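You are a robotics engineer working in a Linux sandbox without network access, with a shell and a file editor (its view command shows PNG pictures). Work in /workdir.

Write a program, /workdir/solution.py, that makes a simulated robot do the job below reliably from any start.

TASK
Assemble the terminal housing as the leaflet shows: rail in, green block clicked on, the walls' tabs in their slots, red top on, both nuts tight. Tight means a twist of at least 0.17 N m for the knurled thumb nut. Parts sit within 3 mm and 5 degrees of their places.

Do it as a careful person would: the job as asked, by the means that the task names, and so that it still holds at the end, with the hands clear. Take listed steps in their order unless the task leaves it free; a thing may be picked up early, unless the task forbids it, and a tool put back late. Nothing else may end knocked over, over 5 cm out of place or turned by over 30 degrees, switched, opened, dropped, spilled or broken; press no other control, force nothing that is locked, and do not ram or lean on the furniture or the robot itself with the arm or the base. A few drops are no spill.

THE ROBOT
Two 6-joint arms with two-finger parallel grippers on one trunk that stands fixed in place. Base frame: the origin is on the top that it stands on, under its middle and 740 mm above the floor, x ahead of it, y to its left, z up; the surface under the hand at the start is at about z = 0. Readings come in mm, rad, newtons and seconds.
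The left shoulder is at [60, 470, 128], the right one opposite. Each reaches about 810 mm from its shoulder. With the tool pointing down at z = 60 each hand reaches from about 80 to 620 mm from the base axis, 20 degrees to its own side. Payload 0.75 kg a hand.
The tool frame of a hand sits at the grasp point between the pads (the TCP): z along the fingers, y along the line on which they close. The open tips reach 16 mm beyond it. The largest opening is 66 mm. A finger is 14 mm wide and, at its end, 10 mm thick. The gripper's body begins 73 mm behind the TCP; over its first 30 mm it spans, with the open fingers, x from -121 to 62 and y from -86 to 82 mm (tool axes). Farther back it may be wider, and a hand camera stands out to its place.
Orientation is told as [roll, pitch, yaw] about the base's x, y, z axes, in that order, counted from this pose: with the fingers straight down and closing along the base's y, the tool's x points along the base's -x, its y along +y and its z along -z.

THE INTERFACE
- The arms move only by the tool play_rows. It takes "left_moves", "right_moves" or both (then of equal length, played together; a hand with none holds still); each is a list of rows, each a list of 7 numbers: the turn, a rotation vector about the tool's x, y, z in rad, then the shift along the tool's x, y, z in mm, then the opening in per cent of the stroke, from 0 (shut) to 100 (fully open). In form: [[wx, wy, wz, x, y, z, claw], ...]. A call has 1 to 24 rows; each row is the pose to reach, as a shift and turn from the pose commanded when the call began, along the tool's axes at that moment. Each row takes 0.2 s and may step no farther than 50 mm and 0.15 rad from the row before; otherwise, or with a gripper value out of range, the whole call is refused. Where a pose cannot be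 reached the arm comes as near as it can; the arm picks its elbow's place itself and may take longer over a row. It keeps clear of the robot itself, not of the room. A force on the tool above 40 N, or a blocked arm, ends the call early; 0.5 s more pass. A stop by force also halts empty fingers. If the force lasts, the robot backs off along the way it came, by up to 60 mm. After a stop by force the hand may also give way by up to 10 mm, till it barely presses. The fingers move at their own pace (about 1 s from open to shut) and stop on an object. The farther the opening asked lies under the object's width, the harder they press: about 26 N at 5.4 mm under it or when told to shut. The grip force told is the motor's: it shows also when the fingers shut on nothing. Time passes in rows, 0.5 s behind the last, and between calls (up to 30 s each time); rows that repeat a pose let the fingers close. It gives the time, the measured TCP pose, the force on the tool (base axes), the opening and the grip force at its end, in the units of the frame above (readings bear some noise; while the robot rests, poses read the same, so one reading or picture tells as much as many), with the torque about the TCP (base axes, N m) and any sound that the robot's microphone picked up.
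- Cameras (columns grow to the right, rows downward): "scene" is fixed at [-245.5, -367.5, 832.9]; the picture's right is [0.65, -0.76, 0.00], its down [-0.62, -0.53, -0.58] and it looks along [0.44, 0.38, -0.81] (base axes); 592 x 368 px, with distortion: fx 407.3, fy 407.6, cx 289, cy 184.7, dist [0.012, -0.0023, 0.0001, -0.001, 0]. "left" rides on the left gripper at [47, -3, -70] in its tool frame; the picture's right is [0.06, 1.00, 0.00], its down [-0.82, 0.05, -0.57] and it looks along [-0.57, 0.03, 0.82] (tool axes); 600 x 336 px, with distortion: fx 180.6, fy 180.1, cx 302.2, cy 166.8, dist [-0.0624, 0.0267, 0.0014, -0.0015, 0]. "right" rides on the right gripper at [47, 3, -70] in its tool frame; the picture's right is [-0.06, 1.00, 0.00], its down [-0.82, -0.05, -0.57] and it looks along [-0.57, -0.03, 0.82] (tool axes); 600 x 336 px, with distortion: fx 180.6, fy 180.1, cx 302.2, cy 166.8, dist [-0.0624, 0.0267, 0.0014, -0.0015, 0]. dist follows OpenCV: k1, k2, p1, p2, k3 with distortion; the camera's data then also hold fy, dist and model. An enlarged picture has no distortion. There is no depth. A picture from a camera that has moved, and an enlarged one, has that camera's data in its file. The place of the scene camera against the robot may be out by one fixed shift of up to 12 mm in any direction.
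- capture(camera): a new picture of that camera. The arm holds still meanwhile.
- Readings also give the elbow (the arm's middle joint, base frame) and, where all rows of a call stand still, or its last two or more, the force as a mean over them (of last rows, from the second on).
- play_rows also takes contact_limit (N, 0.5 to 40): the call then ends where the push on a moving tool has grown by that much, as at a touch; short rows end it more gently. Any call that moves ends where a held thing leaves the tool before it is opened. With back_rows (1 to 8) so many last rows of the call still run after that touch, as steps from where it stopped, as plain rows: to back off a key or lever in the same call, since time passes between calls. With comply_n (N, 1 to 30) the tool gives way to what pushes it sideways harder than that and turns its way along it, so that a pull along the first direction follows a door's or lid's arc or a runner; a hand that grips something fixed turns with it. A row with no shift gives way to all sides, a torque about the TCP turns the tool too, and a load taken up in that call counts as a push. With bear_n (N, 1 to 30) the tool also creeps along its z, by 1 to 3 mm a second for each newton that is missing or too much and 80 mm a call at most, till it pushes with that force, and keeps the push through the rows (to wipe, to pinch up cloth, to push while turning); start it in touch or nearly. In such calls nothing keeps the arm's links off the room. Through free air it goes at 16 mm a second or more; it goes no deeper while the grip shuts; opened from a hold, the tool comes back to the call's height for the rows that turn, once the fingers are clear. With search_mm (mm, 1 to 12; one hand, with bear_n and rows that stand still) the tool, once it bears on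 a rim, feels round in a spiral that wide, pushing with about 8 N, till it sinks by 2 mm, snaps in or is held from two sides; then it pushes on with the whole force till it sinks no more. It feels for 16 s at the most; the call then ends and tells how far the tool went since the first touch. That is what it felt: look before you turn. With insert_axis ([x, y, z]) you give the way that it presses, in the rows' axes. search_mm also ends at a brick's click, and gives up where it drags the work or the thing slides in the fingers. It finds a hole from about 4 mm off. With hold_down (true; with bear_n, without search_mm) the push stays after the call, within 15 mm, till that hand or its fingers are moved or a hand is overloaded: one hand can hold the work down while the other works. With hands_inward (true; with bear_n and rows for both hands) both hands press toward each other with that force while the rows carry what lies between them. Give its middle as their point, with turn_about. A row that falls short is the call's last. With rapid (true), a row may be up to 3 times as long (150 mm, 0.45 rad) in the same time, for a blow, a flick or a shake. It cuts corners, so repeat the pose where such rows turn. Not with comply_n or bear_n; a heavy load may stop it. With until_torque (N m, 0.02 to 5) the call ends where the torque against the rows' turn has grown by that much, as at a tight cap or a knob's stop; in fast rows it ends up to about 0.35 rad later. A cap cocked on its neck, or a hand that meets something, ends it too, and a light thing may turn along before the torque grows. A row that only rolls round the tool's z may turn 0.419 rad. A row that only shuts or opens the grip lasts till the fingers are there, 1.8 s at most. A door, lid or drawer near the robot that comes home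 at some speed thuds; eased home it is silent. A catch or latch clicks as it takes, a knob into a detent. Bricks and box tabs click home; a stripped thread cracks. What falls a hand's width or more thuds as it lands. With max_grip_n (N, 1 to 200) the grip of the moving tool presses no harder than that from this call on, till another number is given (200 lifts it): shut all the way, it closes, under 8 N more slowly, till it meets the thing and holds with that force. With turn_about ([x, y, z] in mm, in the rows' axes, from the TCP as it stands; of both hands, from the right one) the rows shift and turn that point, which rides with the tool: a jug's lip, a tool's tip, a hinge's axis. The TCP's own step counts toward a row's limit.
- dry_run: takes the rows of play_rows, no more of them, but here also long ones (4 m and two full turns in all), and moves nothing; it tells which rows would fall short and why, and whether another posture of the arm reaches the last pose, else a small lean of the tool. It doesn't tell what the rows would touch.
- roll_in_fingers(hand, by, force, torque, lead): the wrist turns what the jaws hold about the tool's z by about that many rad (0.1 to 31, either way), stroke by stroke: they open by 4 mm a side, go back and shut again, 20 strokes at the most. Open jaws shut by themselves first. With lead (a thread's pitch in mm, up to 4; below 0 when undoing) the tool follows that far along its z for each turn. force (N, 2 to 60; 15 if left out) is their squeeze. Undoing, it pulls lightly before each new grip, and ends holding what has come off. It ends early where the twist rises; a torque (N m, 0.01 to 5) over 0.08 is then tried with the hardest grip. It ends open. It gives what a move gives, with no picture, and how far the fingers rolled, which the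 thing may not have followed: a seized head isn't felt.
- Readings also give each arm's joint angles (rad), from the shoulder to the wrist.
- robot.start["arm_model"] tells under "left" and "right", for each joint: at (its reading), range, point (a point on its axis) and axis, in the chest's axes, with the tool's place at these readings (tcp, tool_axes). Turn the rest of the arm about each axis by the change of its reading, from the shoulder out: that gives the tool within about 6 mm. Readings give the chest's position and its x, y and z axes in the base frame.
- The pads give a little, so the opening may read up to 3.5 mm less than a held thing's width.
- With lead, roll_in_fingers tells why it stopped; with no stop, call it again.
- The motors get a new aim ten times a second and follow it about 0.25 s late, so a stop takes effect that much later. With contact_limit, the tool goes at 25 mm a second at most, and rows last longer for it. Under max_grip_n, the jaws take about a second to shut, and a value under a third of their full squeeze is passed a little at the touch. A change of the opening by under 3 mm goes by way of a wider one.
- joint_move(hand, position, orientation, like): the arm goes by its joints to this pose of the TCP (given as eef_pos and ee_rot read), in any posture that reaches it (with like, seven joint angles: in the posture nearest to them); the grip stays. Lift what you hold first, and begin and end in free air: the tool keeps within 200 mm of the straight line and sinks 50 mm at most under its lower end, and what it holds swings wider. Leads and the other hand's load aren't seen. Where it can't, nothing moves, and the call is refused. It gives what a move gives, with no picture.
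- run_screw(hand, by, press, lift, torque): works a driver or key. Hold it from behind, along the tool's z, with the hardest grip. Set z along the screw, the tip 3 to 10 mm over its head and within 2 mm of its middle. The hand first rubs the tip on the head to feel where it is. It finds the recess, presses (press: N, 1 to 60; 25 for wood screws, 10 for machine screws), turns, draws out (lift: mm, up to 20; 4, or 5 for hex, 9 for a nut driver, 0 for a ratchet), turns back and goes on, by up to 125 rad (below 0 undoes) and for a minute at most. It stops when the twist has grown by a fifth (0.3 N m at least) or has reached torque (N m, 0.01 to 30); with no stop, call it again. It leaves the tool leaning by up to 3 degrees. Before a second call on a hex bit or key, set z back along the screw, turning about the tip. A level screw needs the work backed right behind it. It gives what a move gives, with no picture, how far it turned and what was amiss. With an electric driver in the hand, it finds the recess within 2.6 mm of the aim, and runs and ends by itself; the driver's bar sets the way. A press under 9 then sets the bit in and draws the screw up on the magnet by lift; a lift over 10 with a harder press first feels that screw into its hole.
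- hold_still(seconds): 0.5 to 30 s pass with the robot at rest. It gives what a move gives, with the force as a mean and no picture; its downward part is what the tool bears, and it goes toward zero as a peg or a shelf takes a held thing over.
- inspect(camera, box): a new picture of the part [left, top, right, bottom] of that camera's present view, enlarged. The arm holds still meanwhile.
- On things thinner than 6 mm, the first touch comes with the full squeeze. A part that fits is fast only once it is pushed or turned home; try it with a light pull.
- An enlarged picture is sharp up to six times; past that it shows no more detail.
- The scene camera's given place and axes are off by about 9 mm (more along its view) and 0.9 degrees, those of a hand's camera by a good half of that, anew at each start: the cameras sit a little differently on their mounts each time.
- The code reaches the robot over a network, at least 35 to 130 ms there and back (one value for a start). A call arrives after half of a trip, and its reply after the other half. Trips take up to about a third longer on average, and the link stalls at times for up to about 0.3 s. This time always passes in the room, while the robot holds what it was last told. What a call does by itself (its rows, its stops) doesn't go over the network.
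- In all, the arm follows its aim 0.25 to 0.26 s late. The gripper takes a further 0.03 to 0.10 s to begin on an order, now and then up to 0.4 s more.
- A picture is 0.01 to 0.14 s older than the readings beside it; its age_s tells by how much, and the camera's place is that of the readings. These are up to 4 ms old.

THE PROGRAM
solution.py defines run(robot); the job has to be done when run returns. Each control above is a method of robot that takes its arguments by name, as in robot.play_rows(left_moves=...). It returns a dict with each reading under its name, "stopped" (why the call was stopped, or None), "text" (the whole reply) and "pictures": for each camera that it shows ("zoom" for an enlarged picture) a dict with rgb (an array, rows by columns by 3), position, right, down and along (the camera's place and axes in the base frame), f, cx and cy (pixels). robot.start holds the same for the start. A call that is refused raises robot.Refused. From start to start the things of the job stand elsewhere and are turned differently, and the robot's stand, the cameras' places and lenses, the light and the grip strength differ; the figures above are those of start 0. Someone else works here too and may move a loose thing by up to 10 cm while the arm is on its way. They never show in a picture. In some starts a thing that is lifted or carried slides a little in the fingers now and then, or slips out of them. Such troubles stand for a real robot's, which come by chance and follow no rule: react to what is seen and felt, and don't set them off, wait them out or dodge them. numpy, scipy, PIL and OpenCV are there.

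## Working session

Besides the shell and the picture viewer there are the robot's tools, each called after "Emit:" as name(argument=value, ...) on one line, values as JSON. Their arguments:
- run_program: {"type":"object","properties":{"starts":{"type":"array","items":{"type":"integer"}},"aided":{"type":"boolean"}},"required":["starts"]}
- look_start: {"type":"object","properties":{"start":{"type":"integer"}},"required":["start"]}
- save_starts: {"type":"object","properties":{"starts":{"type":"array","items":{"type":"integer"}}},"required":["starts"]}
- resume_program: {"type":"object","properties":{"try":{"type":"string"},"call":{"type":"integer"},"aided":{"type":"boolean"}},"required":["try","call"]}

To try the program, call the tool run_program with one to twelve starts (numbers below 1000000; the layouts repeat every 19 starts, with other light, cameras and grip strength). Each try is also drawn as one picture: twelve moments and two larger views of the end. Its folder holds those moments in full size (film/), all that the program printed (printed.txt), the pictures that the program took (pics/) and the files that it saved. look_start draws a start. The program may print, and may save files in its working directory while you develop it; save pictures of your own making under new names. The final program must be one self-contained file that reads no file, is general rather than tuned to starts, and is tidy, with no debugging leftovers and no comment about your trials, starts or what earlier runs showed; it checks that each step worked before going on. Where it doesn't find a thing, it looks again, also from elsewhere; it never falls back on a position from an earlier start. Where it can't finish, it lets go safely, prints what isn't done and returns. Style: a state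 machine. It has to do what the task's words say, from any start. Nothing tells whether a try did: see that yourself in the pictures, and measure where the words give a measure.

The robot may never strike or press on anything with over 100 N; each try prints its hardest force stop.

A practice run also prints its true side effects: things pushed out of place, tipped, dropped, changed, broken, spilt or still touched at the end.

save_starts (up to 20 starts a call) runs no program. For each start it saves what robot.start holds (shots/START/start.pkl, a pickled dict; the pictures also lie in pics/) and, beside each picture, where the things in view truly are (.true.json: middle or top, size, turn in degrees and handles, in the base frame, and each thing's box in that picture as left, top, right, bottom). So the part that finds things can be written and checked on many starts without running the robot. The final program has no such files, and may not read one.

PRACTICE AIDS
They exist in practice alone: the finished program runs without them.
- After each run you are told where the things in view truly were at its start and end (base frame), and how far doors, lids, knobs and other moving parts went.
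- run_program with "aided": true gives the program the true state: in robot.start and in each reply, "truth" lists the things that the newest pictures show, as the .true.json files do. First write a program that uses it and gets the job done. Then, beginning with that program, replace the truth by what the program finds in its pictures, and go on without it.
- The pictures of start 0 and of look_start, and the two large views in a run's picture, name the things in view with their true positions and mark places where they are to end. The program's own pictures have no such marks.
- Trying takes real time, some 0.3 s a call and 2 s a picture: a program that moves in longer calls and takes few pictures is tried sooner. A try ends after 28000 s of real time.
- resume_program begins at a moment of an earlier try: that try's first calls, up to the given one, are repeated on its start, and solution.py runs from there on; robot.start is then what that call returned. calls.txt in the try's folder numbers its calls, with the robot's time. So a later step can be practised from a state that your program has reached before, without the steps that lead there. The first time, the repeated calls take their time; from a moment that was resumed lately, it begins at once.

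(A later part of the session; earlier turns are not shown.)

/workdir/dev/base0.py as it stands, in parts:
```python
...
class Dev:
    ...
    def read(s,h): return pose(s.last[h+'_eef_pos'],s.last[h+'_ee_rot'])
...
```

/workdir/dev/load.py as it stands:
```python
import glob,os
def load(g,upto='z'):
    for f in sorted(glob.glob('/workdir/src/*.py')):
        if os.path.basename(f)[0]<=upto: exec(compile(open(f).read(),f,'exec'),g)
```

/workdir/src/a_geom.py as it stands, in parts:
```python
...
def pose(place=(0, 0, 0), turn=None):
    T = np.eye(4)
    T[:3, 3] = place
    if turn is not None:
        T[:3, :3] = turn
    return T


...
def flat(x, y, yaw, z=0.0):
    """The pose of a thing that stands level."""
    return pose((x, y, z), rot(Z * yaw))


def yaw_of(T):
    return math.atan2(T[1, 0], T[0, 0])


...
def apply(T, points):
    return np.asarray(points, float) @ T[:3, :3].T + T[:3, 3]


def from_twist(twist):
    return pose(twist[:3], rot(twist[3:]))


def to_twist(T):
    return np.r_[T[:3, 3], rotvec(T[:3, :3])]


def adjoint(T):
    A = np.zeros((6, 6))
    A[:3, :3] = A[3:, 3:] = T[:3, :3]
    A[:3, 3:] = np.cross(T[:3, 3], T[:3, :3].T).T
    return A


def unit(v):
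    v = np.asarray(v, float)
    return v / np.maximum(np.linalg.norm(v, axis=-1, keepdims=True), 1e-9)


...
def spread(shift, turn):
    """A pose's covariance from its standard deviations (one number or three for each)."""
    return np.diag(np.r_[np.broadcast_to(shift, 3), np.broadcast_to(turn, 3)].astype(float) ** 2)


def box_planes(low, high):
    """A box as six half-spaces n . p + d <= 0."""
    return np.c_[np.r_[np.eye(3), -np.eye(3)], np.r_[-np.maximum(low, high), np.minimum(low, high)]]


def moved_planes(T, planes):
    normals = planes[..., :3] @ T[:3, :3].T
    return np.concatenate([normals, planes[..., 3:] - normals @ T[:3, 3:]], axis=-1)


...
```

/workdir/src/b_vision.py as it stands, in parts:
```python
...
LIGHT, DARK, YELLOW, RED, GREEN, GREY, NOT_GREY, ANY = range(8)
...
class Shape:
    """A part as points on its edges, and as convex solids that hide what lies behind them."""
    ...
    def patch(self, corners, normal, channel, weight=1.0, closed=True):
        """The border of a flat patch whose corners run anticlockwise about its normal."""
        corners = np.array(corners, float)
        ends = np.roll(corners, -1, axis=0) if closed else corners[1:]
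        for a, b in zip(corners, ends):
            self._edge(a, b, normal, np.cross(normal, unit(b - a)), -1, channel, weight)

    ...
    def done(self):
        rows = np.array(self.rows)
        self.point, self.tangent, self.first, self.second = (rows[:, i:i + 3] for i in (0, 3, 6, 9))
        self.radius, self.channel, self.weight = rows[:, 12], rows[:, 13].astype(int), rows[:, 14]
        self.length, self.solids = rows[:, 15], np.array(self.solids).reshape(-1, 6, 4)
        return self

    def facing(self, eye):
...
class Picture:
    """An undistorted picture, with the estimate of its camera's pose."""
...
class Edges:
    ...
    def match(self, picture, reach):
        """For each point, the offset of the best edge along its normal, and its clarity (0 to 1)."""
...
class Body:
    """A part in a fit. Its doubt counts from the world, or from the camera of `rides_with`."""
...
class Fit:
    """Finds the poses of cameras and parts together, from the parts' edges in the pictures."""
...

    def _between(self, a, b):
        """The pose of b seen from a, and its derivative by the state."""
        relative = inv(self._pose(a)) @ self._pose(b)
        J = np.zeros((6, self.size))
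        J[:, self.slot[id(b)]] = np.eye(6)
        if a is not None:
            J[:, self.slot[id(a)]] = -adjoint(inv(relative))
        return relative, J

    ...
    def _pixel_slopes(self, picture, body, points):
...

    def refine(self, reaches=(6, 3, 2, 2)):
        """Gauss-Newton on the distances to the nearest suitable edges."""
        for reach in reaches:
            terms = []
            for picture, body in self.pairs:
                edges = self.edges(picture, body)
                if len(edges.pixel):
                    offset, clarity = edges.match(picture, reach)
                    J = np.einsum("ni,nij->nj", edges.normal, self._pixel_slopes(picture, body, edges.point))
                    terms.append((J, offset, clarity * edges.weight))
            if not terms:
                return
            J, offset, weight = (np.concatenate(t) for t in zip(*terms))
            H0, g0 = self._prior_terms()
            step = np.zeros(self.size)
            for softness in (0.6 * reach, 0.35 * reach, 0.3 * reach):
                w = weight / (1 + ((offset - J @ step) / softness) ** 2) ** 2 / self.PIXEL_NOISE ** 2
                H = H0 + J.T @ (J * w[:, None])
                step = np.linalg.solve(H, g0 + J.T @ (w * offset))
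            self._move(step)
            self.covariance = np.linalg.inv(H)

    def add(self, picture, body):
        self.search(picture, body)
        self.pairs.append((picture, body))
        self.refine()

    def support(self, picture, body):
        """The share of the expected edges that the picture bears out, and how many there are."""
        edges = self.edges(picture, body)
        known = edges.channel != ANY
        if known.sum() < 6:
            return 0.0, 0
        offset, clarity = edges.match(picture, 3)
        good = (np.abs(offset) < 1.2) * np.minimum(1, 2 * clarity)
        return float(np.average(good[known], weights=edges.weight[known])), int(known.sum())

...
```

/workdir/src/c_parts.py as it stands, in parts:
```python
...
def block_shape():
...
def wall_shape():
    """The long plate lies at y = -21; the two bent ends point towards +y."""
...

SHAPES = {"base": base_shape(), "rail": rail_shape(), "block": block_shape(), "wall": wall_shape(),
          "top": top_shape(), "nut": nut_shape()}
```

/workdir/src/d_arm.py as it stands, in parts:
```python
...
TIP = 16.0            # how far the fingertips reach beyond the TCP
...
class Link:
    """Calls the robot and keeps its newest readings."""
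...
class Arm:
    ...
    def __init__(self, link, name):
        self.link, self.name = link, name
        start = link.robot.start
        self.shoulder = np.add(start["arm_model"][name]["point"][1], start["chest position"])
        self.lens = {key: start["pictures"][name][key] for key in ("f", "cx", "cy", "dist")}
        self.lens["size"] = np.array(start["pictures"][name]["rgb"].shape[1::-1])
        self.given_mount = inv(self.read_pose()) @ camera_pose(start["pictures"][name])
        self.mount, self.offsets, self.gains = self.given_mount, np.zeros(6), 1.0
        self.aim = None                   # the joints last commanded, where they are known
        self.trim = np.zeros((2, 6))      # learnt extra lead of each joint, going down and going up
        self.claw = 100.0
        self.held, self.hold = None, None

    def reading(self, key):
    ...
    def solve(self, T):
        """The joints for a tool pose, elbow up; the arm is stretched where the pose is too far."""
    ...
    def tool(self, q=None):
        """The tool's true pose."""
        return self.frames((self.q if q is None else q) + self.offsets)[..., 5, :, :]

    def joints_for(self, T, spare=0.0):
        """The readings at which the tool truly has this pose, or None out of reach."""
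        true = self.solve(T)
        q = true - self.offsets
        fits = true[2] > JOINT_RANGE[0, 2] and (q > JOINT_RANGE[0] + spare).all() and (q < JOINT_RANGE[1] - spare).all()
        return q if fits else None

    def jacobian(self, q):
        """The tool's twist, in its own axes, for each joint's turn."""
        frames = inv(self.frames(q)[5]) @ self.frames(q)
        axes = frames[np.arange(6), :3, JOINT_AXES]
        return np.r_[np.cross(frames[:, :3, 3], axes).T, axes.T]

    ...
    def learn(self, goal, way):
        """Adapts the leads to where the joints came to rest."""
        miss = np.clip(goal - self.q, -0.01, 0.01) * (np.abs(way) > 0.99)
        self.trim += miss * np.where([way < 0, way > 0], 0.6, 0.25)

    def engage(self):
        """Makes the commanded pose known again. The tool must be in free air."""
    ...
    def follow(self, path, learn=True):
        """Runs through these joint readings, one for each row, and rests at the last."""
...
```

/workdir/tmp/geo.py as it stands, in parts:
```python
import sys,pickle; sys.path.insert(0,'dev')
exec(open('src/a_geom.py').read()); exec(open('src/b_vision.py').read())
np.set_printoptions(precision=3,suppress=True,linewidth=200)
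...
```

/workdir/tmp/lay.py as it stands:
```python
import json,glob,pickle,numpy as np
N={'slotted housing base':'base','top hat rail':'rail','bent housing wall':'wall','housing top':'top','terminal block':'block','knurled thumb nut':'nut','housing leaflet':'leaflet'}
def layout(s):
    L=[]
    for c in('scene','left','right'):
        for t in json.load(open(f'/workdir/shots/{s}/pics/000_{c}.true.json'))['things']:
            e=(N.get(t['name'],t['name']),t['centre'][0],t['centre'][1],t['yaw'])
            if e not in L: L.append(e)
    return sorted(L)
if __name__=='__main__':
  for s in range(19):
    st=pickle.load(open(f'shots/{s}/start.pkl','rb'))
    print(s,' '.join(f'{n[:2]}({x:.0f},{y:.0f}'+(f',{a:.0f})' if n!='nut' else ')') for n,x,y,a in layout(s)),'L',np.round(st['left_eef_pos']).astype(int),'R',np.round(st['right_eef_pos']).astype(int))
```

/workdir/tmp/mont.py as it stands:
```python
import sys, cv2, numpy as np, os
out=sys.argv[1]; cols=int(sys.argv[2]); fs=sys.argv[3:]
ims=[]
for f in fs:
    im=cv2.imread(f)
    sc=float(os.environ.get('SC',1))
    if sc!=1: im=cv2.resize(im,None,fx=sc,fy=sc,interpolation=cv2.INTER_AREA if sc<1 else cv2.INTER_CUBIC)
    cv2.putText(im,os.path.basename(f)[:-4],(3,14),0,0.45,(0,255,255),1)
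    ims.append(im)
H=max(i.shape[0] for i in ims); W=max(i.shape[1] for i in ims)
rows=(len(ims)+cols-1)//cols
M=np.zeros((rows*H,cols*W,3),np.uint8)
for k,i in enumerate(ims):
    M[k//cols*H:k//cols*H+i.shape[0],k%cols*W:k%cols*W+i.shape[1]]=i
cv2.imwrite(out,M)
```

```bash
cd /workdir; python3 - <<'E'
s=open('src/b_vision.py').read()
s=s.replace('''    def refine(self, reaches=(6, 3, 2, 2)):
        """Gauss-Newton on the distances to the nearest suitable edges."""
        for reach in reaches:
            terms = []
            for picture, body in self.pairs:
                edges = self.edges(picture, body)
                if len(edges.pixel):
                    offset, clarity = edges.match(picture, reach)
                    J = np.einsum("ni,nij->nj", edges.normal, self._pixel_slopes(picture, body, edges.point))
                    terms.append((J, offset, clarity * edges.weight))
            if not terms:
                return
            J, offset, weight = (np.concatenate(t) for t in zip(*terms))
''','''    def _edge_terms(self, picture, body, reach):
        edges = self.edges(picture, body)
        if len(edges.pixel) == 0:
            return np.zeros((0, self.size)), np.zeros(0), np.zeros(0)
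        offset, clarity = edges.match(picture, reach)
        J = np.einsum("ni,nij->nj", edges.normal, self._pixel_slopes(picture, body, edges.point))
        return J, offset, clarity * edges.weight

    def refine(self, reaches=(6, 3, 2, 2)):
        """Gauss-Newton on the distances to the nearest suitable edges."""
        for reach in reaches if self.pairs else ():
            J, offset, weight = (np.concatenate(t) for t in zip(*(self._edge_terms(*p, reach) for p in self.pairs)))
''')
s=s.replace('''    def support(self''','''    def evidence(self, picture, body):
        """What the edges alone tell of the camera's twist against the body: information and gradient."""
        J, offset, weight = self._edge_terms(picture, body, 2)
        J, w = J[:, self.slot[id(picture)]], weight / (1 + (offset / 0.6) ** 2) ** 2 / self.PIXEL_NOISE ** 2
        return J.T @ (J * w[:, None]), J.T @ (w * offset)

    def support(self''')
open('src/b_vision.py','w').write(s)
s=open('src/d_arm.py').read()
s=s.replace("np.where([way < 0, way > 0], 0.6, 0.25)","np.where([way < 0, way > 0], 0.35, 0.15)")
s=s.replace("        self.held, self.hold = None, None\n","        self.held = None\n")
open('src/d_arm.py','w').write(s)
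E
cat > src/e_scene.py <<'E'
# --------------------------------------------------------------------------- what is where

OFFSET_DOUBT = np.array([1.2, 0.5, 0.5, 2.5, 2.5, 2.5]) * DEG
MOUNT_DOUBT = np.array([3.0, 3.0, 7.0, 0.4 * DEG, 0.4 * DEG, 0.4 * DEG])
READING_DOUBT = spread(0.35, 0.0015)
LEVEL = [0, 1, 5]     # the parts of a twist that keep a thing level on the table


class Spot:
    """Where a thing stands on the table for as long as nothing moves it."""

    def __init__(self, place, shift, turn):
        self.place = self.guess = flat(*place[:2, 3], yaw_of(place))
        self.guess_doubt = np.array([shift, shift, turn])
        self.covariance = np.diag(self.guess_doubt ** 2)

    def doubt(self):
        doubt = spread((0.3, 0.3, 0.2), 0.002)
        doubt[np.ix_(LEVEL, LEVEL)] += 2 * self.covariance
        return doubt


class Sighting:
    """A camera's pose against a spot, as a picture tells it."""

    def __init__(self, arm, spot, camera, information, gradient):
        self.arm, self.q, self.spot, self.camera = arm, arm.q, spot, camera
        soften = np.linalg.inv(2 * np.eye(6) + information @ READING_DOUBT)
        values, vectors = np.linalg.eigh(soften @ information)
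        root = np.sqrt(np.maximum(values, 1e-6))
        self.scale, self.target = root[:, None] * vectors.T, vectors.T @ soften @ gradient / root


class Part:
    """A part stands at a spot, or is held by an arm, or has a seat on the base, or is lost."""

    def __init__(self, kind):
        self.kind, self.shape = kind, SHAPES[kind]
        self.spot = self.arm = self.hold = self.seat = None

    def put(self, spot=None, arm=None, hold=None, seat=None):
        if self.arm:
            self.arm.held = None
        self.spot, self.arm, self.hold, self.seat = spot, arm, hold, seat
        if arm:
            arm.held = self

    @property
    def lost(self):
        return self.spot is None and self.arm is None and self.seat is None


def finger_solids(width):
    """The fingers and the gripper's rail, a little enlarged, in the tool's frame."""
    solids = [box_planes(np.array([-30, -88, -125]), np.array([30, 88, -80]))]
    for side in (-1, 1):
        planes = np.array([[0, -side, 0, width / 2 - 1.5], [0, side, 0.36, -width / 2 - 17.5], [1, 0, 0.37, -14.5],
                           [-1, 0, 0.37, -14.5], [0, 0, 1, -TIP - 1.5], [0, 0, -1, -75]], float)
        solids.append(planes / np.linalg.norm(planes[:, :3], axis=1)[:, None])
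    return np.array(solids)


class Look:
    """One or more pictures, with all known parts in a fit to them."""

    def __init__(self, scene, shots, slack=1.0):
        self.scene, self.shots, self.bodies = scene, shots, {}
        screens = [(picture, moved_planes(inv(arm.mount), finger_solids(arm.width))) for arm, picture in shots.items()]
        screens += [(None, moved_planes(arm.tool(), finger_solids(arm.width))) for arm in scene.arms if arm not in shots]
        for part in scene.parts:
            if part.spot:
                self.bodies[part] = Body(part.shape, part.spot.place, part.spot.doubt())
            elif part.arm:
                doubt = spread(2.5 * slack, 0.03 * slack)
                self.bodies[part] = Body(part.shape, scene.place(part), doubt, shots.get(part.arm))
            elif part.seat is not None:
                doubt = spread(0.6 * slack, 0.006 * slack)
                self.bodies[part] = Body(part.shape, scene.place(part), doubt, self.bodies[scene.base])
        self.fit = Fit(shots.values(), self.bodies.values(), screens)

    def find(self, part, arm, least=0.65):
        """Fits a part to that arm's picture; takes the fit back unless the picture bears it out."""
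        before = self.fit.state()
        self.fit.add(self.shots[arm], self.bodies[part])
        share, count = self.fit.support(self.shots[arm], self.bodies[part])
        if share < least or count < 15:
            self.fit.restore(before)
        return share >= least and count >= 15

    def place(self, part):
        return self.bodies[part].place

    def between(self, first, second):
        return inv(self.place(first)) @ self.place(second)

    def sighting(self, part, arm):
        picture, body = self.shots[arm], self.bodies[part]
        return Sighting(arm, part.spot, inv(body.place) @ picture.camera, *self.fit.evidence(picture, body))


class Scene:
    """The parts' places and the arms' calibration, both drawn from all sightings so far."""

    def __init__(self, arms):
        self.arms, self.sightings = arms, []
        self.parts = [Part(kind) for kind in ("base", "leaflet", "rail", "block", "wall", "wall", "top", "nut", "nut")]
        self.base, self.leaflet = self.parts[:2]
        self.covariance = {arm: np.diag(np.r_[OFFSET_DOUBT, MOUNT_DOUBT] ** 2) for arm in arms}

    def other(self, arm):
        return self.arms[1 - self.arms.index(arm)]

    def place(self, part):
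        if part.arm:
            return part.arm.tool() @ part.hold
        return part.spot.place if part.spot else self.base.spot.place @ part.seat

    @staticmethod
    def _camera_slopes(arm, q):
        return np.c_[adjoint(inv(arm.mount)) @ arm.jacobian(q + arm.offsets), np.eye(6)]

    def learn(self, sighting):
        """Adds a sighting and solves anew for joint offsets, camera mounts and spots."""
        self.sightings.append(sighting)
        spots = list({id(s.spot): s.spot for s in self.sightings}.values())
        slot = {id(arm): slice(12 * i, 12 * i + 12) for i, arm in enumerate(self.arms)}
        slot.update({id(spot): slice(24 + 3 * i, 27 + 3 * i) for i, spot in enumerate(spots)})
        weights = np.concatenate([OFFSET_DOUBT, MOUNT_DOUBT] * 2 + [spot.guess_doubt for spot in spots]) ** -2.0
        for turn in range(3):
            away = [np.r_[arm.offsets, to_twist(inv(arm.given_mount) @ arm.mount)] for arm in self.arms]
            away += [to_twist(inv(spot.guess) @ spot.place)[LEVEL] for spot in spots]
            H, g = np.diag(weights), -weights * np.concatenate(away)
            for s in self.sightings:
                camera = inv(s.spot.place) @ s.arm.tool(s.q) @ s.arm.mount
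                J = np.zeros((6, len(g)))
                J[:, slot[id(s.arm)]] = s.scale @ self._camera_slopes(s.arm, s.q)
                J[:, slot[id(s.spot)]] = -s.scale @ adjoint(inv(camera))[:, LEVEL]
                miss = s.target - s.scale @ to_twist(inv(s.camera) @ camera)
                trust = 1.0 if turn == 0 and s is sighting else 1 / (1 + miss @ miss / 25)
                H, g = H + trust * J.T @ J, g + trust * J.T @ miss
            covariance = np.linalg.inv(H)
            step = covariance @ g
            for arm in self.arms:
                own = slot[id(arm)]
                arm.offsets, arm.mount = arm.offsets + step[own][:6], arm.mount @ from_twist(step[own][6:])
                self.covariance[arm] = covariance[own, own]
            for spot in spots:
                own = slot[id(spot)]
                spot.place, spot.covariance = spot.place @ flat(*step[own]), covariance[own, own]

    def shoot(self, arm, points=None, margin=15.0):
        """A picture from that hand, enlarged round these points; without them, its clear upper half."""
        camera, lens = arm.tool() @ arm.mount, arm.lens
        box = np.array([0.25, 0.0, 0.75, 0.5]) * np.tile(lens["size"], 2)
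        if points is not None:
            seen = apply(inv(camera), points)
            rays = np.clip(seen[:, :2] / np.maximum(seen[:, 2:], 20), -1.5, 1.5)
            r2 = (rays ** 2).sum(1)[:, None]
            pixels = rays * (1 + lens["dist"][0] * r2 + lens["dist"][1] * r2 ** 2) * lens["f"] + (lens["cx"], lens["cy"])
            low, high = np.clip([pixels.min(0), pixels.max(0)], 0, lens["size"])
            extent = high - low + 2 * margin * lens["f"] / max(seen[:, 2].mean(), 60)
            half = np.clip((extent / lens["size"]).max(), 1 / 6, 0.8) * lens["size"] / 2
            middle = np.clip((low + high) / 2, half, lens["size"] - half)
            box = np.r_[middle - half, middle + half]
        J = self._camera_slopes(arm, arm.q)
        doubt = 2 * (J @ self.covariance[arm] @ J.T + READING_DOUBT)
        return Picture(arm.link.picture(arm.name, box), camera, doubt, arm.gains)

    def corners(self, part):
        return apply(self.place(part), part.shape.corners)

    def check(self, arm, part, margin=15.0):
        """Whether the part is seen at its spot from where the hand is; learns from it if so."""
        look = Look(self, {arm: self.shoot(arm, self.corners(part), margin)})
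        found = look.find(part, arm)
        if found:
            self.learn(look.sighting(part, arm))
        return found
E
python3 - <<'E'
s=open('/workdir/src/b_vision.py').read()
s=s.replace('''    def _between(self, a, b):''','''    def state(self):
        return [p.camera for p in self.pictures], [b.place for b in self.bodies], list(self.pairs), self.covariance

    def restore(self, state):
        cameras, places, self.pairs, self.covariance = state
        for picture, camera in zip(self.pictures, cameras):
            picture.camera = camera
        for body, place in zip(self.bodies, places):
            body.place = place

    def _between(self, a, b):''')
s=s.replace('''np.array(self.solids).reshape(-1, 6, 4)
''','''np.array(self.solids).reshape(-1, 6, 4)
        self.corners = np.array(list(itertools.product(*zip(self.point.min(0) * (1, 1, 0), self.point.max(0)))))
''')
open('/workdir/src/b_vision.py','w').write(s)
s=open('/workdir/src/c_parts.py').read()
s=s.replace('''SHAPES = {''','''def leaflet_shape():
    """A board that leans back on a stand; it faces -y."""
    shape = Shape(step=8.0)
    face = unit((0, -265, 148))
    shape.patch([(-210, -91, 0), (210, -91, 0), (210, 57, 265), (-210, 57, 265)], face, GREY)
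    back = unit((0, 265, 42))
    shape.solids.append(np.array([[*face, 91 * face[1]], [*back, -102 * back[1]], [1, 0, 0, -210], [-1, 0, 0, -210],
                                  [0, 0, 1, -267], [0, 0, -1, 0]]))
    return shape.done()


SHAPES = {"leaflet": leaflet_shape(), ''')
s=s.replace('''"block": block_shape(), "wall": wall_shape(),
          "top"''','''"block": block_shape(),
          "wall": wall_shape(), "top"''')
open('/workdir/src/c_parts.py','w').write(s)
E
cat > src/f_motion.py <<'E'
# --------------------------------------------------------------------------- getting about
# The arms are rows of spheres (x, y, z, radius); the things are convex solids.

HAND_SPHERES = np.array([[0, -60, -108, 32], [0, 60, -108, 32], [0, 0, -118, 45], [40, 0, -92, 27],
                         [-55, 0, -108, 35], [-98, 0, -102, 30], [0, 0, -160, 45], [0, 0, -200, 45]], float)
FINGER_SPHERES = np.array([[3, 5, 11, 5], [6, 7, 1, 7], [9, 10, -12, 9], [12, 14, -29, 12], [16, 18, -52, 17]], float)
MAST_SPHERES = np.array([[0, 0, 15, 55], [-125, 0, 670, 110]] + [[-150 * s, 0, 50 + 500 * s, 32]
                                                                 for s in np.linspace(0, 1, 14)])
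SIGHT = 7 * DEG       # the clear part of a hand camera's view lies this far from the tool's z


def sphere_gap(spheres, others):
    """For each set of spheres, its least distance to the others."""
    apart = np.linalg.norm(spheres[:, :, None, :3] - others[:, :3], axis=-1)
    return (apart - spheres[:, :, None, 3] - others[:, 3]).min(axis=(1, 2))


class Mover:
    """Finds ways that keep an arm and its load off the things, the mast and the other arm."""

    def __init__(self, scene):
        self.scene = scene
        self.random = np.random.default_rng(1)

    @staticmethod
    def spheres(arm, qs, width, load=None):
        """The spheres of an arm's fingers, load, hand and links at each of these readings."""
        fingers = [(FINGER_SPHERES + (0, width / 2, 0, 0)) * (i, j, 1, 1) for i in (-1, 1) for j in (-1, 1)]
        carried = [] if load is None else [np.c_[load.reshape(-1, 3), np.full(load.size // 3, 2.0)]]
        local = np.concatenate(fingers + carried + [HAND_SPHERES])
        frames = arm.frames(np.atleast_2d(qs) + arm.offsets)
        places = [np.einsum("nij,kj->nki", frames[:, 5, :3, :3], local[:, :3]) + frames[:, None, 5, :3, 3]]
        for first, second in ((3, 2), (2, 1)):
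            share = np.array([0.2, 0.4, 0.6, 0.8, 1.0])[:, None]
            places.append(frames[:, None, first, :3, 3] * (1 - share) + frames[:, None, second, :3, 3] * share)
        radii = np.r_[local[:, 3], np.full(5, 42.0), np.full(5, 55.0)]
        return np.concatenate([np.concatenate(places, axis=1), np.tile(radii[:, None], (len(frames), 1, 1))], axis=2)

    @staticmethod
    def load(arm):
        """Points on what the hand holds, in the tool's frame."""
        if arm.held is None:
            return None
        corners = apply(arm.held.hold, arm.held.shape.corners)
        return np.linspace(corners[:4], corners[4:], 5)

    def room(self, arm, qs, width, load=None, ignore=(), other_q=None):
        """At each of these readings, the least gap to anything; `other_q` False leaves out the other arm."""
        spheres, scene = self.spheres(arm, qs, width, load), self.scene
        gaps = [sphere_gap(spheres, MAST_SPHERES) - 10,
                sphere_gap(spheres[:, :-8], np.array([[*arm.shoulder, 70], [*arm.shoulder[:2], 30, 75]]))]
        solids = [moved_planes(scene.place(part), part.shape.solids) for part in scene.parts
                  if not (part.lost or part.arm or part in ignore)]
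        if solids:
            solids = np.concatenate(solids)
            apart = (np.einsum("nki,mji->nkmj", spheres[..., :3], solids[..., :3]) + solids[..., 3]).max(axis=3)
            gaps.append((apart - spheres[..., 3:]).min(axis=(1, 2)))
        if other_q is not False:
            other = scene.other(arm)
            theirs = self.spheres(other, other.q if other_q is None else other_q, other.width, self.load(other))[0]
            gaps.append(sphere_gap(spheres, theirs) - 10)
        return np.min(gaps, axis=0)

    def _rows(self, arm, corners, pace):
        """Readings along the lines between these corners, about `pace` mm apart."""
        rows = []
        for a, b in zip(corners, corners[1:]):
            tools = arm.frames(np.linspace(a, b, 5))[:, 5]
            length = np.linalg.norm(np.diff(tools[:, :3, 3], axis=0), axis=1).sum()
            rows += list(np.linspace(a, b, 2 + int(max(length / pace, np.abs(b - a).max() * 330 / pace)))[1:])
        return np.array(rows)

    def _free(self, arm, corners, margin, floor):
        rows = np.r_[[corners[0]], self._rows(arm, corners, 25.0)]
        load = self.load(arm)
        room = self.room(arm, rows, arm.width, load)
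        spheres = self.spheres(arm, rows, arm.width, load)
        height = (spheres[..., 2] - spheres[..., 3])[:, :-5].min(axis=1)
        steps = np.arange(len(rows))
        ok = True
        for values, wanted in ((room, margin), (height, floor)):
            allowed = np.minimum(wanted, np.minimum(values[0] + 3 * steps, values[-1] + 3 * steps[::-1]) - 2)
            ok = ok and (values >= allowed).all()
        return ok

    def _via(self, arm, q):
        """Some pose near this one, higher up and nearer to the shoulder."""
        T = arm.tool(q)
        inward = unit((arm.shoulder - T[:3, 3]) * (1, 1, 0))
        shift = self.random.uniform((0, -0.2, -0.5), (1, 1, 0.5)) @ [Z, inward, np.cross(Z, inward)]
        return arm.joints_for(pose(shift * self.random.choice([60, 120, 220])) @ T)

    def route(self, arm, goal, margin=18.0, floor=40.0):
        start = arm.q
        if self._free(arm, [start, goal], margin, floor):
            return [start, goal]
        ways = []
        for shares in [(0.5,), (0.0,), (1.0,), (0.0, 1.0), (0.2, 0.8), (0.0, 0.5, 1.0)] * 25:
            vias = [self._via(arm, start + s * (goal - start)) for s in shares]
            if all(via is not None for via in vias):
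                ways.append([start, *vias, goal])
        ways.sort(key=lambda way: np.linalg.norm(np.diff(way, axis=0)[:, :3], axis=1).sum())
        return next((way for way in ways if self._free(arm, way, margin, floor)), None)

    def go(self, arm, goal, **clearances):
        """Takes the arm to these readings; tells whether there was a way."""
        way = self.route(arm, goal, **clearances)
        if way is not None:
            rows = self._rows(arm, way, 28.0 if arm.held else 38.0)
            padded = np.r_[[arm.q] * 2, rows, [goal] * 2]
            arm.follow((padded[:-2] + 2 * padded[1:-1] + padded[2:])[1:] / 4)
        return way is not None

    @staticmethod
    def aimed(arm, target, distance, bearing, elevation, roll=0.0):
        """The readings at which the hand's camera looks at a point along this bearing, or None."""
        sight = rot(Z * bearing) @ rot(Y * (elevation - math.pi / 2)) @ TOOL_DOWN @ rot(Z * roll)
        turn = sight @ rot(Y * SIGHT)
        return arm.joints_for(pose(target - distance * sight[:, 2] - turn @ arm.mount[:3, 3], turn), 0.05)
E
```

```text
(no output)
```

```bash
cd /workdir; cat > tmp/sim.py <<'E'
import sys,pickle; sys.path.insert(0,'/workdir/dev'); sys.path.insert(0,'/workdir/tmp')
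from load import load; load(globals())
from lay import layout
np.set_printoptions(precision=2,suppress=True,linewidth=200)
class FakeRobot:
    def __init__(s,n): s.start=pickle.load(open(f'/workdir/shots/{n}/start.pkl','rb'))
def world(n):
    link=Link(FakeRobot(n)); sc=Scene([Arm(link,'left'),Arm(link,'right')])
    for k,x,y,a in layout(n):
        p=next(p for p in sc.parts if p.kind==k and p.lost); p.put(spot=Spot(flat(x,y,a*DEG),3,.03))
    return sc
E
cat > tmp/d1.py <<'E'
exec(open('tmp/sim.py').read())
def evalv(sc,arm,qs):
    B=sc.base.spot.place
    H=np.diag(np.r_[OFFSET_DOUBT,MOUNT_DOUBT,50,50,1]**-2.)
    for q in qs:
        cam=inv(B)@arm.tool(q)@arm.mount; A=adjoint(inv(cam))
        R=A@spread((.15,.15,.4),.002)@A.T+READING_DOUBT
        J=np.c_[sc._camera_slopes(arm,q),-A[:,LEVEL]]; H+=J.T@np.linalg.inv(R)@J
    C=np.linalg.inv(H); out=[]
    for T in [B@pose((0,0,60),rot(Z*a)@TOOL_DOWN) for a in (0,np.pi)]:
        q=arm.solve(T); rel=inv(B)@T
        J=np.c_[arm.jacobian(q),np.zeros((6,6)),-adjoint(inv(rel))[:,LEVEL]]; out.append(np.diag(J@C@J.T))
    return np.sqrt(np.mean(out,0))*[1,1,1,57,57,57]
import itertools
for n in (0,8,13):
  sc=world(n); mv=Mover(sc)
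  for arm in sc.arms:
    tgt=sc.base.spot.place[:3,3]+[0,0,16]; v=tgt-arm.shoulder; b=math.atan2(v[1],v[0]); cands=[]
    for d,db,e,r in itertools.product((250,330),(-60,0,60,120,-120,180),(35,55,75,90),(-150,-90,0,90,150)):
        if e==90 and db: continue
        q=mv.aimed(arm,tgt,d,b+db*DEG,e*DEG,r*DEG)
        if q is not None and mv.room(arm,q,66,other_q=False)[0]>30: cands.append(((d,db,e,r),q))
    ch=[]
    for k in range(7):
        c=min(cands,key=lambda c:(evalv(sc,arm,[x[1] for x in ch]+[c[1]])**2).sum()); ch.append(c)
        if k in(3,6): print(n,arm.name,len(cands),k+1,evalv(sc,arm,[x[1] for x in ch]),[x[0] for x in ch] if k==6 else '')
E
python3 tmp/d1.py
```

```text
0 left 65 4 [0.3  0.29 0.49 0.06 0.07 0.4 ] 
0 left 65 7 [0.21 0.2  0.34 0.04 0.05 0.39] [(250, 0, 75, 0), (250, 0, 55, -150), (330, -60, 35, 90), (250, 120, 75, -90), (250, 60, 55, 0), (330, -60, 35, -90), (250, 60, 75, 90)]
0 right 68 4 [0.3  0.29 0.48 0.06 0.07 0.4 ] 
0 right 68 7 [0.21 0.19 0.33 0.04 0.05 0.39] [(250, 0, 75, 0), (250, 0, 55, 150), (250, 60, 35, -90), (250, -120, 75, 90), (250, -60, 55, 0), (250, 60, 35, 90), (250, -60, 75, -90)]
8 left 51 4 [0.33 0.31 0.53 0.07 0.07 0.4 ] 
8 left 51 7 [0.22 0.21 0.35 0.05 0.05 0.39] [(250, 0, 75, 0), (250, 0, 55, -150), (330, -60, 35, 90), (250, 60, 75, -150), (250, 60, 55, 90), (250, -60, 35, -90), (250, 60, 55, 0)]
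8 right 79 4 [0.31 0.29 0.48 0.05 0.08 0.4 ] 
8 right 79 7 [0.2  0.18 0.32 0.04 0.06 0.39] [(250, 0, 75, 0), (250, 0, 35, 150), (250, -60, 35, 90), (250, 120, 75, -90), (250, 60, 35, 90), (250, -60, 55, -90), (250, 120, 75, 0)]
13 left 86 4 [0.26 0.28 0.42 0.07 0.06 0.4 ] 
13 left 86 7 [0.19 0.21 0.3  0.05 0.04 0.39] [(250, 0, 90, 0), (250, 0, 55, -150), (250, -60, 35, 0), (250, 60, 35, 0), (250, 120, 75, -150), (250, -120, 75, 90), (250, 60, 35, 90)]
13 right 24 4 [0.51 1.22 0.48 0.06 0.08 0.4 ] 
13 right 24 7 [0.43 1.21 0.35 0.04 0.06 0.39] [(250, 0, 75, -150), (250, 60, 35, 0), (250, -60, 35, 0), (250, 60, 55, -150), (250, -60, 55, 150), (250, 60, 35, 0), (250, -60, 35, 0)]
```

```bash
cd /workdir; cat > src/g_survey.py <<'E'
# --------------------------------------------------------------------------- finding things

SWEEP = ((210, 82), (430, 72), (620, 55), (-10, 88))     # x of a strip of table, and how steeply to look at it


class Survey:
    def __init__(self, scene, mover):
        self.scene, self.mover = scene, mover

    def sweep(self, arm):
        views = []
        for x, elevation in SWEEP:
            target = np.array([x, 0.52 * arm.shoulder[1], 0.0])
            q = self.mover.aimed(arm, target, 400 / math.sin(elevation * DEG), 0.0, elevation * DEG)
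            if q is not None and self.mover.go(arm, q, floor=290.0):
                views.append((arm, arm.q, self.scene.shoot(arm)))
        return views

    def calibration_poses(self, arm, count):
        """Views of the base that together tell most about the arm's joints and camera."""
        base = self.scene.base.spot.place
        target = base[:3, 3] + DECK * Z
        bearing = math.atan2(*(target - arm.shoulder)[1::-1])
        options = []
        for distance, aside, elevation, roll in itertools.product(
                (260, 330), range(-120, 121, 60), (38, 55, 75), (-145, -90, 0, 90, 145)):
            q = self.mover.aimed(arm, target, distance, bearing + aside * DEG, elevation * DEG, roll * DEG)
            if q is not None and self.mover.room(arm, q, STROKE)[0] > 45 and arm.tool(q)[2, 3] > 150:
                carry = adjoint(inv(arm.tool(q) @ arm.mount) @ base)
                noise = carry @ spread((0.15, 0.15, 0.4), 0.002) @ carry.T + READING_DOUBT
                J = np.c_[self.scene.camera_slopes(arm, q), -carry[:, LEVEL]]
                options.append((q, J.T @ np.linalg.solve(noise, J)))
        known, chosen = np.diag(np.r_[OFFSET_DOUBT, MOUNT_DOUBT, 30, 30, 1] ** -2.0), []
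        for _ in range(min(count, len(options))):
            q, gain = options.pop(int(np.argmax([np.linalg.slogdet(known + gain)[1] for _, gain in options])))
            known = known + gain
            chosen.append(q)
        return chosen

    def calibrate(self, arm):
        poses, seen = self.calibration_poses(arm, 6), 0
        while poses:
            q = poses.pop(int(np.argmin([np.abs(q - arm.q).sum() for q in poses])))
            if self.mover.go(arm, q, margin=35.0, floor=110.0):
                seen += self.scene.check(arm, self.scene.base, margin=15.0 if seen > 2 else 45.0)
        return seen
E
sed -i 's/_camera_slopes/camera_slopes/' src/e_scene.py tmp/d1.py
cat > dev/devkit.py <<'E'
import pickle,numpy as np,cv2,os,time
NAMES={'slotted housing base':'base','top hat rail':'rail','bent housing wall':'wall','housing top':'top','terminal block':'block','knurled thumb nut':'nut','housing leaflet':'leaflet'}
def truths(r): return [(NAMES.get(t['name'],t['name']),t) for t in r.get('truth',[])]
E
cat > solution.py <<'E'
import sys,pickle; sys.path.insert(0,'/workdir/dev')
from load import load; load(globals())
from devkit import *
np.set_printoptions(precision=2,suppress=True,linewidth=200)
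def run(robot):
    link=Link(robot); sc=Scene([Arm(link,'left'),Arm(link,'right')]); mv=Mover(sc); sv=Survey(sc,mv)
    for k,t in truths(robot.start):
        if k in('base','leaflet'): next(p for p in sc.parts if p.kind==k).put(spot=Spot(flat(*t['centre'][:2],t['yaw']*DEG),20,.1))
    views=[]
    for a in sc.arms: a.engage()
    for a in sc.arms: views+=sv.sweep(a)
    f0=Look.find; sup=[]
    def find(s,part,arm,least=.65):
        r=f0(s,part,arm,least); sup.append('%.2f'%s.fit.support(s.shots[arm],s.bodies[part])[0]); return r
    Look.find=find
    for a in sc.arms:
        n=sv.calibrate(a); print(a.name,n,a.offsets/DEG,to_twist(inv(a.given_mount)@a.mount)*[1,1,1,57,57,57])
        mv.go(a,a.joints_for(pose((200,.7*a.shoulder[1],280),TOOL_DOWN)))
    print(' '.join(sup)); print('base',sc.base.spot.place[:2,3],yaw_of(sc.base.spot.place)/DEG)
    print([round(float(np.linalg.norm(s.target-s.scale@to_twist(inv(s.camera)@inv(s.spot.place)@s.arm.tool(s.q)@s.arm.mount))),1) for s in sc.sightings])
    link.robot=None
    pickle.dump(dict(views=[(a.name,q,p.rgb.astype(np.uint8),p.f,p.centre) for a,q,p in views],cal={a.name:(a.offsets,a.mount) for a in sc.arms},start=robot.start),open('survey.pkl','wb'))
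E
```

```text
(no output)
```

Emit:
run_program(starts=[0,9], aided=true)

```text
start 0: the program ran to its end; ended at 115 s after 54 calls; force stops 0; side effects: none; picture: runs/011_start0/film.png
truly, at the start (base frame, mm): slotted housing base middle [231.0, -5.0, 40.0], turned -88.0 degrees; top hat rail middle [231.0, -355.0, 10.0], turned 180.0 degrees; bent housing wall middle [242.0, 253.0, 32.0], turned -73.0 degrees; bent housing wall middle [340.0, 225.0, 32.0], turned 96.0 degrees; housing top middle [318.0, -222.0, 15.0], turned 178.0 degrees; terminal block middle [371.0, -60.0, 16.0], turned -147.0 degrees; knurled thumb nut middle [66.0, -220.0, 8.0], turned -99.0 degrees; knurled thumb nut middle [315.0, -141.0, 8.0], turned -92.0 degrees; housing leaflet middle [595.0, -59.0, 133.0], turned -93.0 degrees
truly, at the end (base frame, mm): slotted housing base middle [231.0, -5.0, 40.0], turned -88.0 degrees; top hat rail middle [231.0, -355.0, 10.0], turned 180.0 degrees; bent housing wall middle [242.0, 253.0, 32.0], turned -73.0 degrees; bent housing wall middle [340.0, 225.0, 32.0], turned 96.0 degrees; housing top middle [318.0, -222.0, 15.0], turned 178.0 degrees; terminal block middle [371.0, -60.0, 16.0], turned -147.0 degrees; knurled thumb nut middle [66.0, -220.0, 8.0], turned -99.0 degrees; knurled thumb nut middle [315.0, -141.0, 8.0], turned -92.0 degrees
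left 6 [-0.39  0.15 -0.16  3.54 -0.88 -1.03] [-2.92  0.02 -5.88 -0.25 -0.16 -0.09]
right 6 [-0.22 -0.04  0.11  1.39 -2.33 -0.26] [-0.3   3.52  9.24  0.01  0.04  0.02]
0.99 0.99 0.97 0.99 1.00 0.99 0.98 0.99 0.98 0.98 1.00 0.98
base [237.03  -2.08] -87.56995751070573
[1.3, 0.9, 0.9, 1.2, 1.0, 1.1, 0.6, 1.0, 1.1, 0.6, 1.7, 1.2]

start 9: the program ran to its end; ended at 131 s after 54 calls; force stops 0; side effects: none; picture: runs/011_start9/film.png
truly, at the start (base frame, mm): slotted housing base middle [179.0, -54.0, 40.0], turned 81.0 degrees; top hat rail middle [-18.0, 136.0, 10.0], turned 97.0 degrees; bent housing wall middle [189.0, -258.0, 32.0], turned -89.0 degrees; bent housing wall middle [36.0, -261.0, 32.0], turned -158.0 degrees; housing top middle [107.0, 159.0, 15.0], turned 57.0 degrees; terminal block middle [383.0, -124.0, 16.0], turned -39.0 degrees; knurled thumb nut middle [376.0, 100.0, 8.0], turned 2.0 degrees; knurled thumb nut middle [261.0, 116.0, 8.0], turned 16.0 degrees
truly, at the end (base frame, mm): slotted housing base middle [179.0, -54.0, 40.0], turned 81.0 degrees; top hat rail middle [-18.0, 136.0, 10.0], turned 97.0 degrees; bent housing wall middle [189.0, -258.0, 32.0], turned -89.0 degrees; bent housing wall middle [36.0, -261.0, 32.0], turned -158.0 degrees; housing top middle [107.0, 159.0, 15.0], turned 57.0 degrees; terminal block middle [383.0, -124.0, 16.0], turned -39.0 degrees; knurled thumb nut middle [376.0, 100.0, 8.0], turned 2.0 degrees; knurled thumb nut middle [261.0, 116.0, 8.0], turned 16.0 degrees
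left 6 [-0.09  0.16  0.26  1.69  0.24  2.76] [-2.48  2.13 -3.71 -0.64 -0.15  0.02]
right 6 [ 0.43  0.11 -0.74  0.1   0.78 -3.97] [ 3.7   0.67 -6.34 -0.23 -0.23 -0.36]
0.98 0.99 0.82 0.92 0.98 0.99 0.99 0.96 0.92 1.00 0.99 0.99
base [177.44 -52.08] 81.02273619326989
[1.3, 0.5, 0.8, 0.9, 1.3, 0.9, 1.2, 1.6, 1.3, 1.7, 1.9, 1.1]
```

```bash
cd /workdir; ls runs | tail -2; cat runs/011_start0/printed.txt | head -20
```

```text
011_start0
011_start9
left 6 [-0.39  0.15 -0.16  3.54 -0.88 -1.03] [-2.92  0.02 -5.88 -0.25 -0.16 -0.09]
right 6 [-0.22 -0.04  0.11  1.39 -2.33 -0.26] [-0.3   3.52  9.24  0.01  0.04  0.02]
0.99 0.99 0.97 0.99 1.00 0.99 0.98 0.99 0.98 0.98 1.00 0.98
base [237.03  -2.08] -87.56995751070573
[1.3, 0.9, 0.9, 1.2, 1.0, 1.1, 0.6, 1.0, 1.1, 0.6, 1.7, 1.2]
```

```bash
cd /workdir; ls runs/011_start0/pics | head -30 | tr '\n' ' '; SC=0.66 python3 tmp/mont.py tmp/a.png 4 $(ls runs/011_start0/pics/*zoom*.png | head -8) $(ls runs/011_start9/pics/*zoom*.png | head -8); head -14 runs/011_start0/calls.txt | tr '\n' ';'
```

```text
000_left.json 000_left.png 000_right.json 000_right.png 000_scene.json 000_scene.png 004_zoom.json 004_zoom.png 007_zoom.json 007_zoom.png 009_zoom.json 009_zoom.png 012_zoom.json 012_zoom.png 014_zoom.json 014_zoom.png 017_zoom.json 017_zoom.png 019_zoom.json 019_zoom.png 022_zoom.json 022_zoom.png 024_zoom.json 024_zoom.png 027_zoom.json 027_zoom.png 031_zoom.json 031_zoom.png 035_zoom.json 035_zoom.png 1 0.8 s joint_move;2 1.6 s joint_move;3 4.3 s play_rows;4 4.4 s inspect;5 6.8 s play_rows;6 7.0 s inspect;7 9.0 s play_rows;8 9.1 s inspect;9 12.9 s play_rows;10 13.1 s inspect;11 15.9 s play_rows;12 16.0 s inspect;13 18.4 s play_rows;14 18.6 s inspect;
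```

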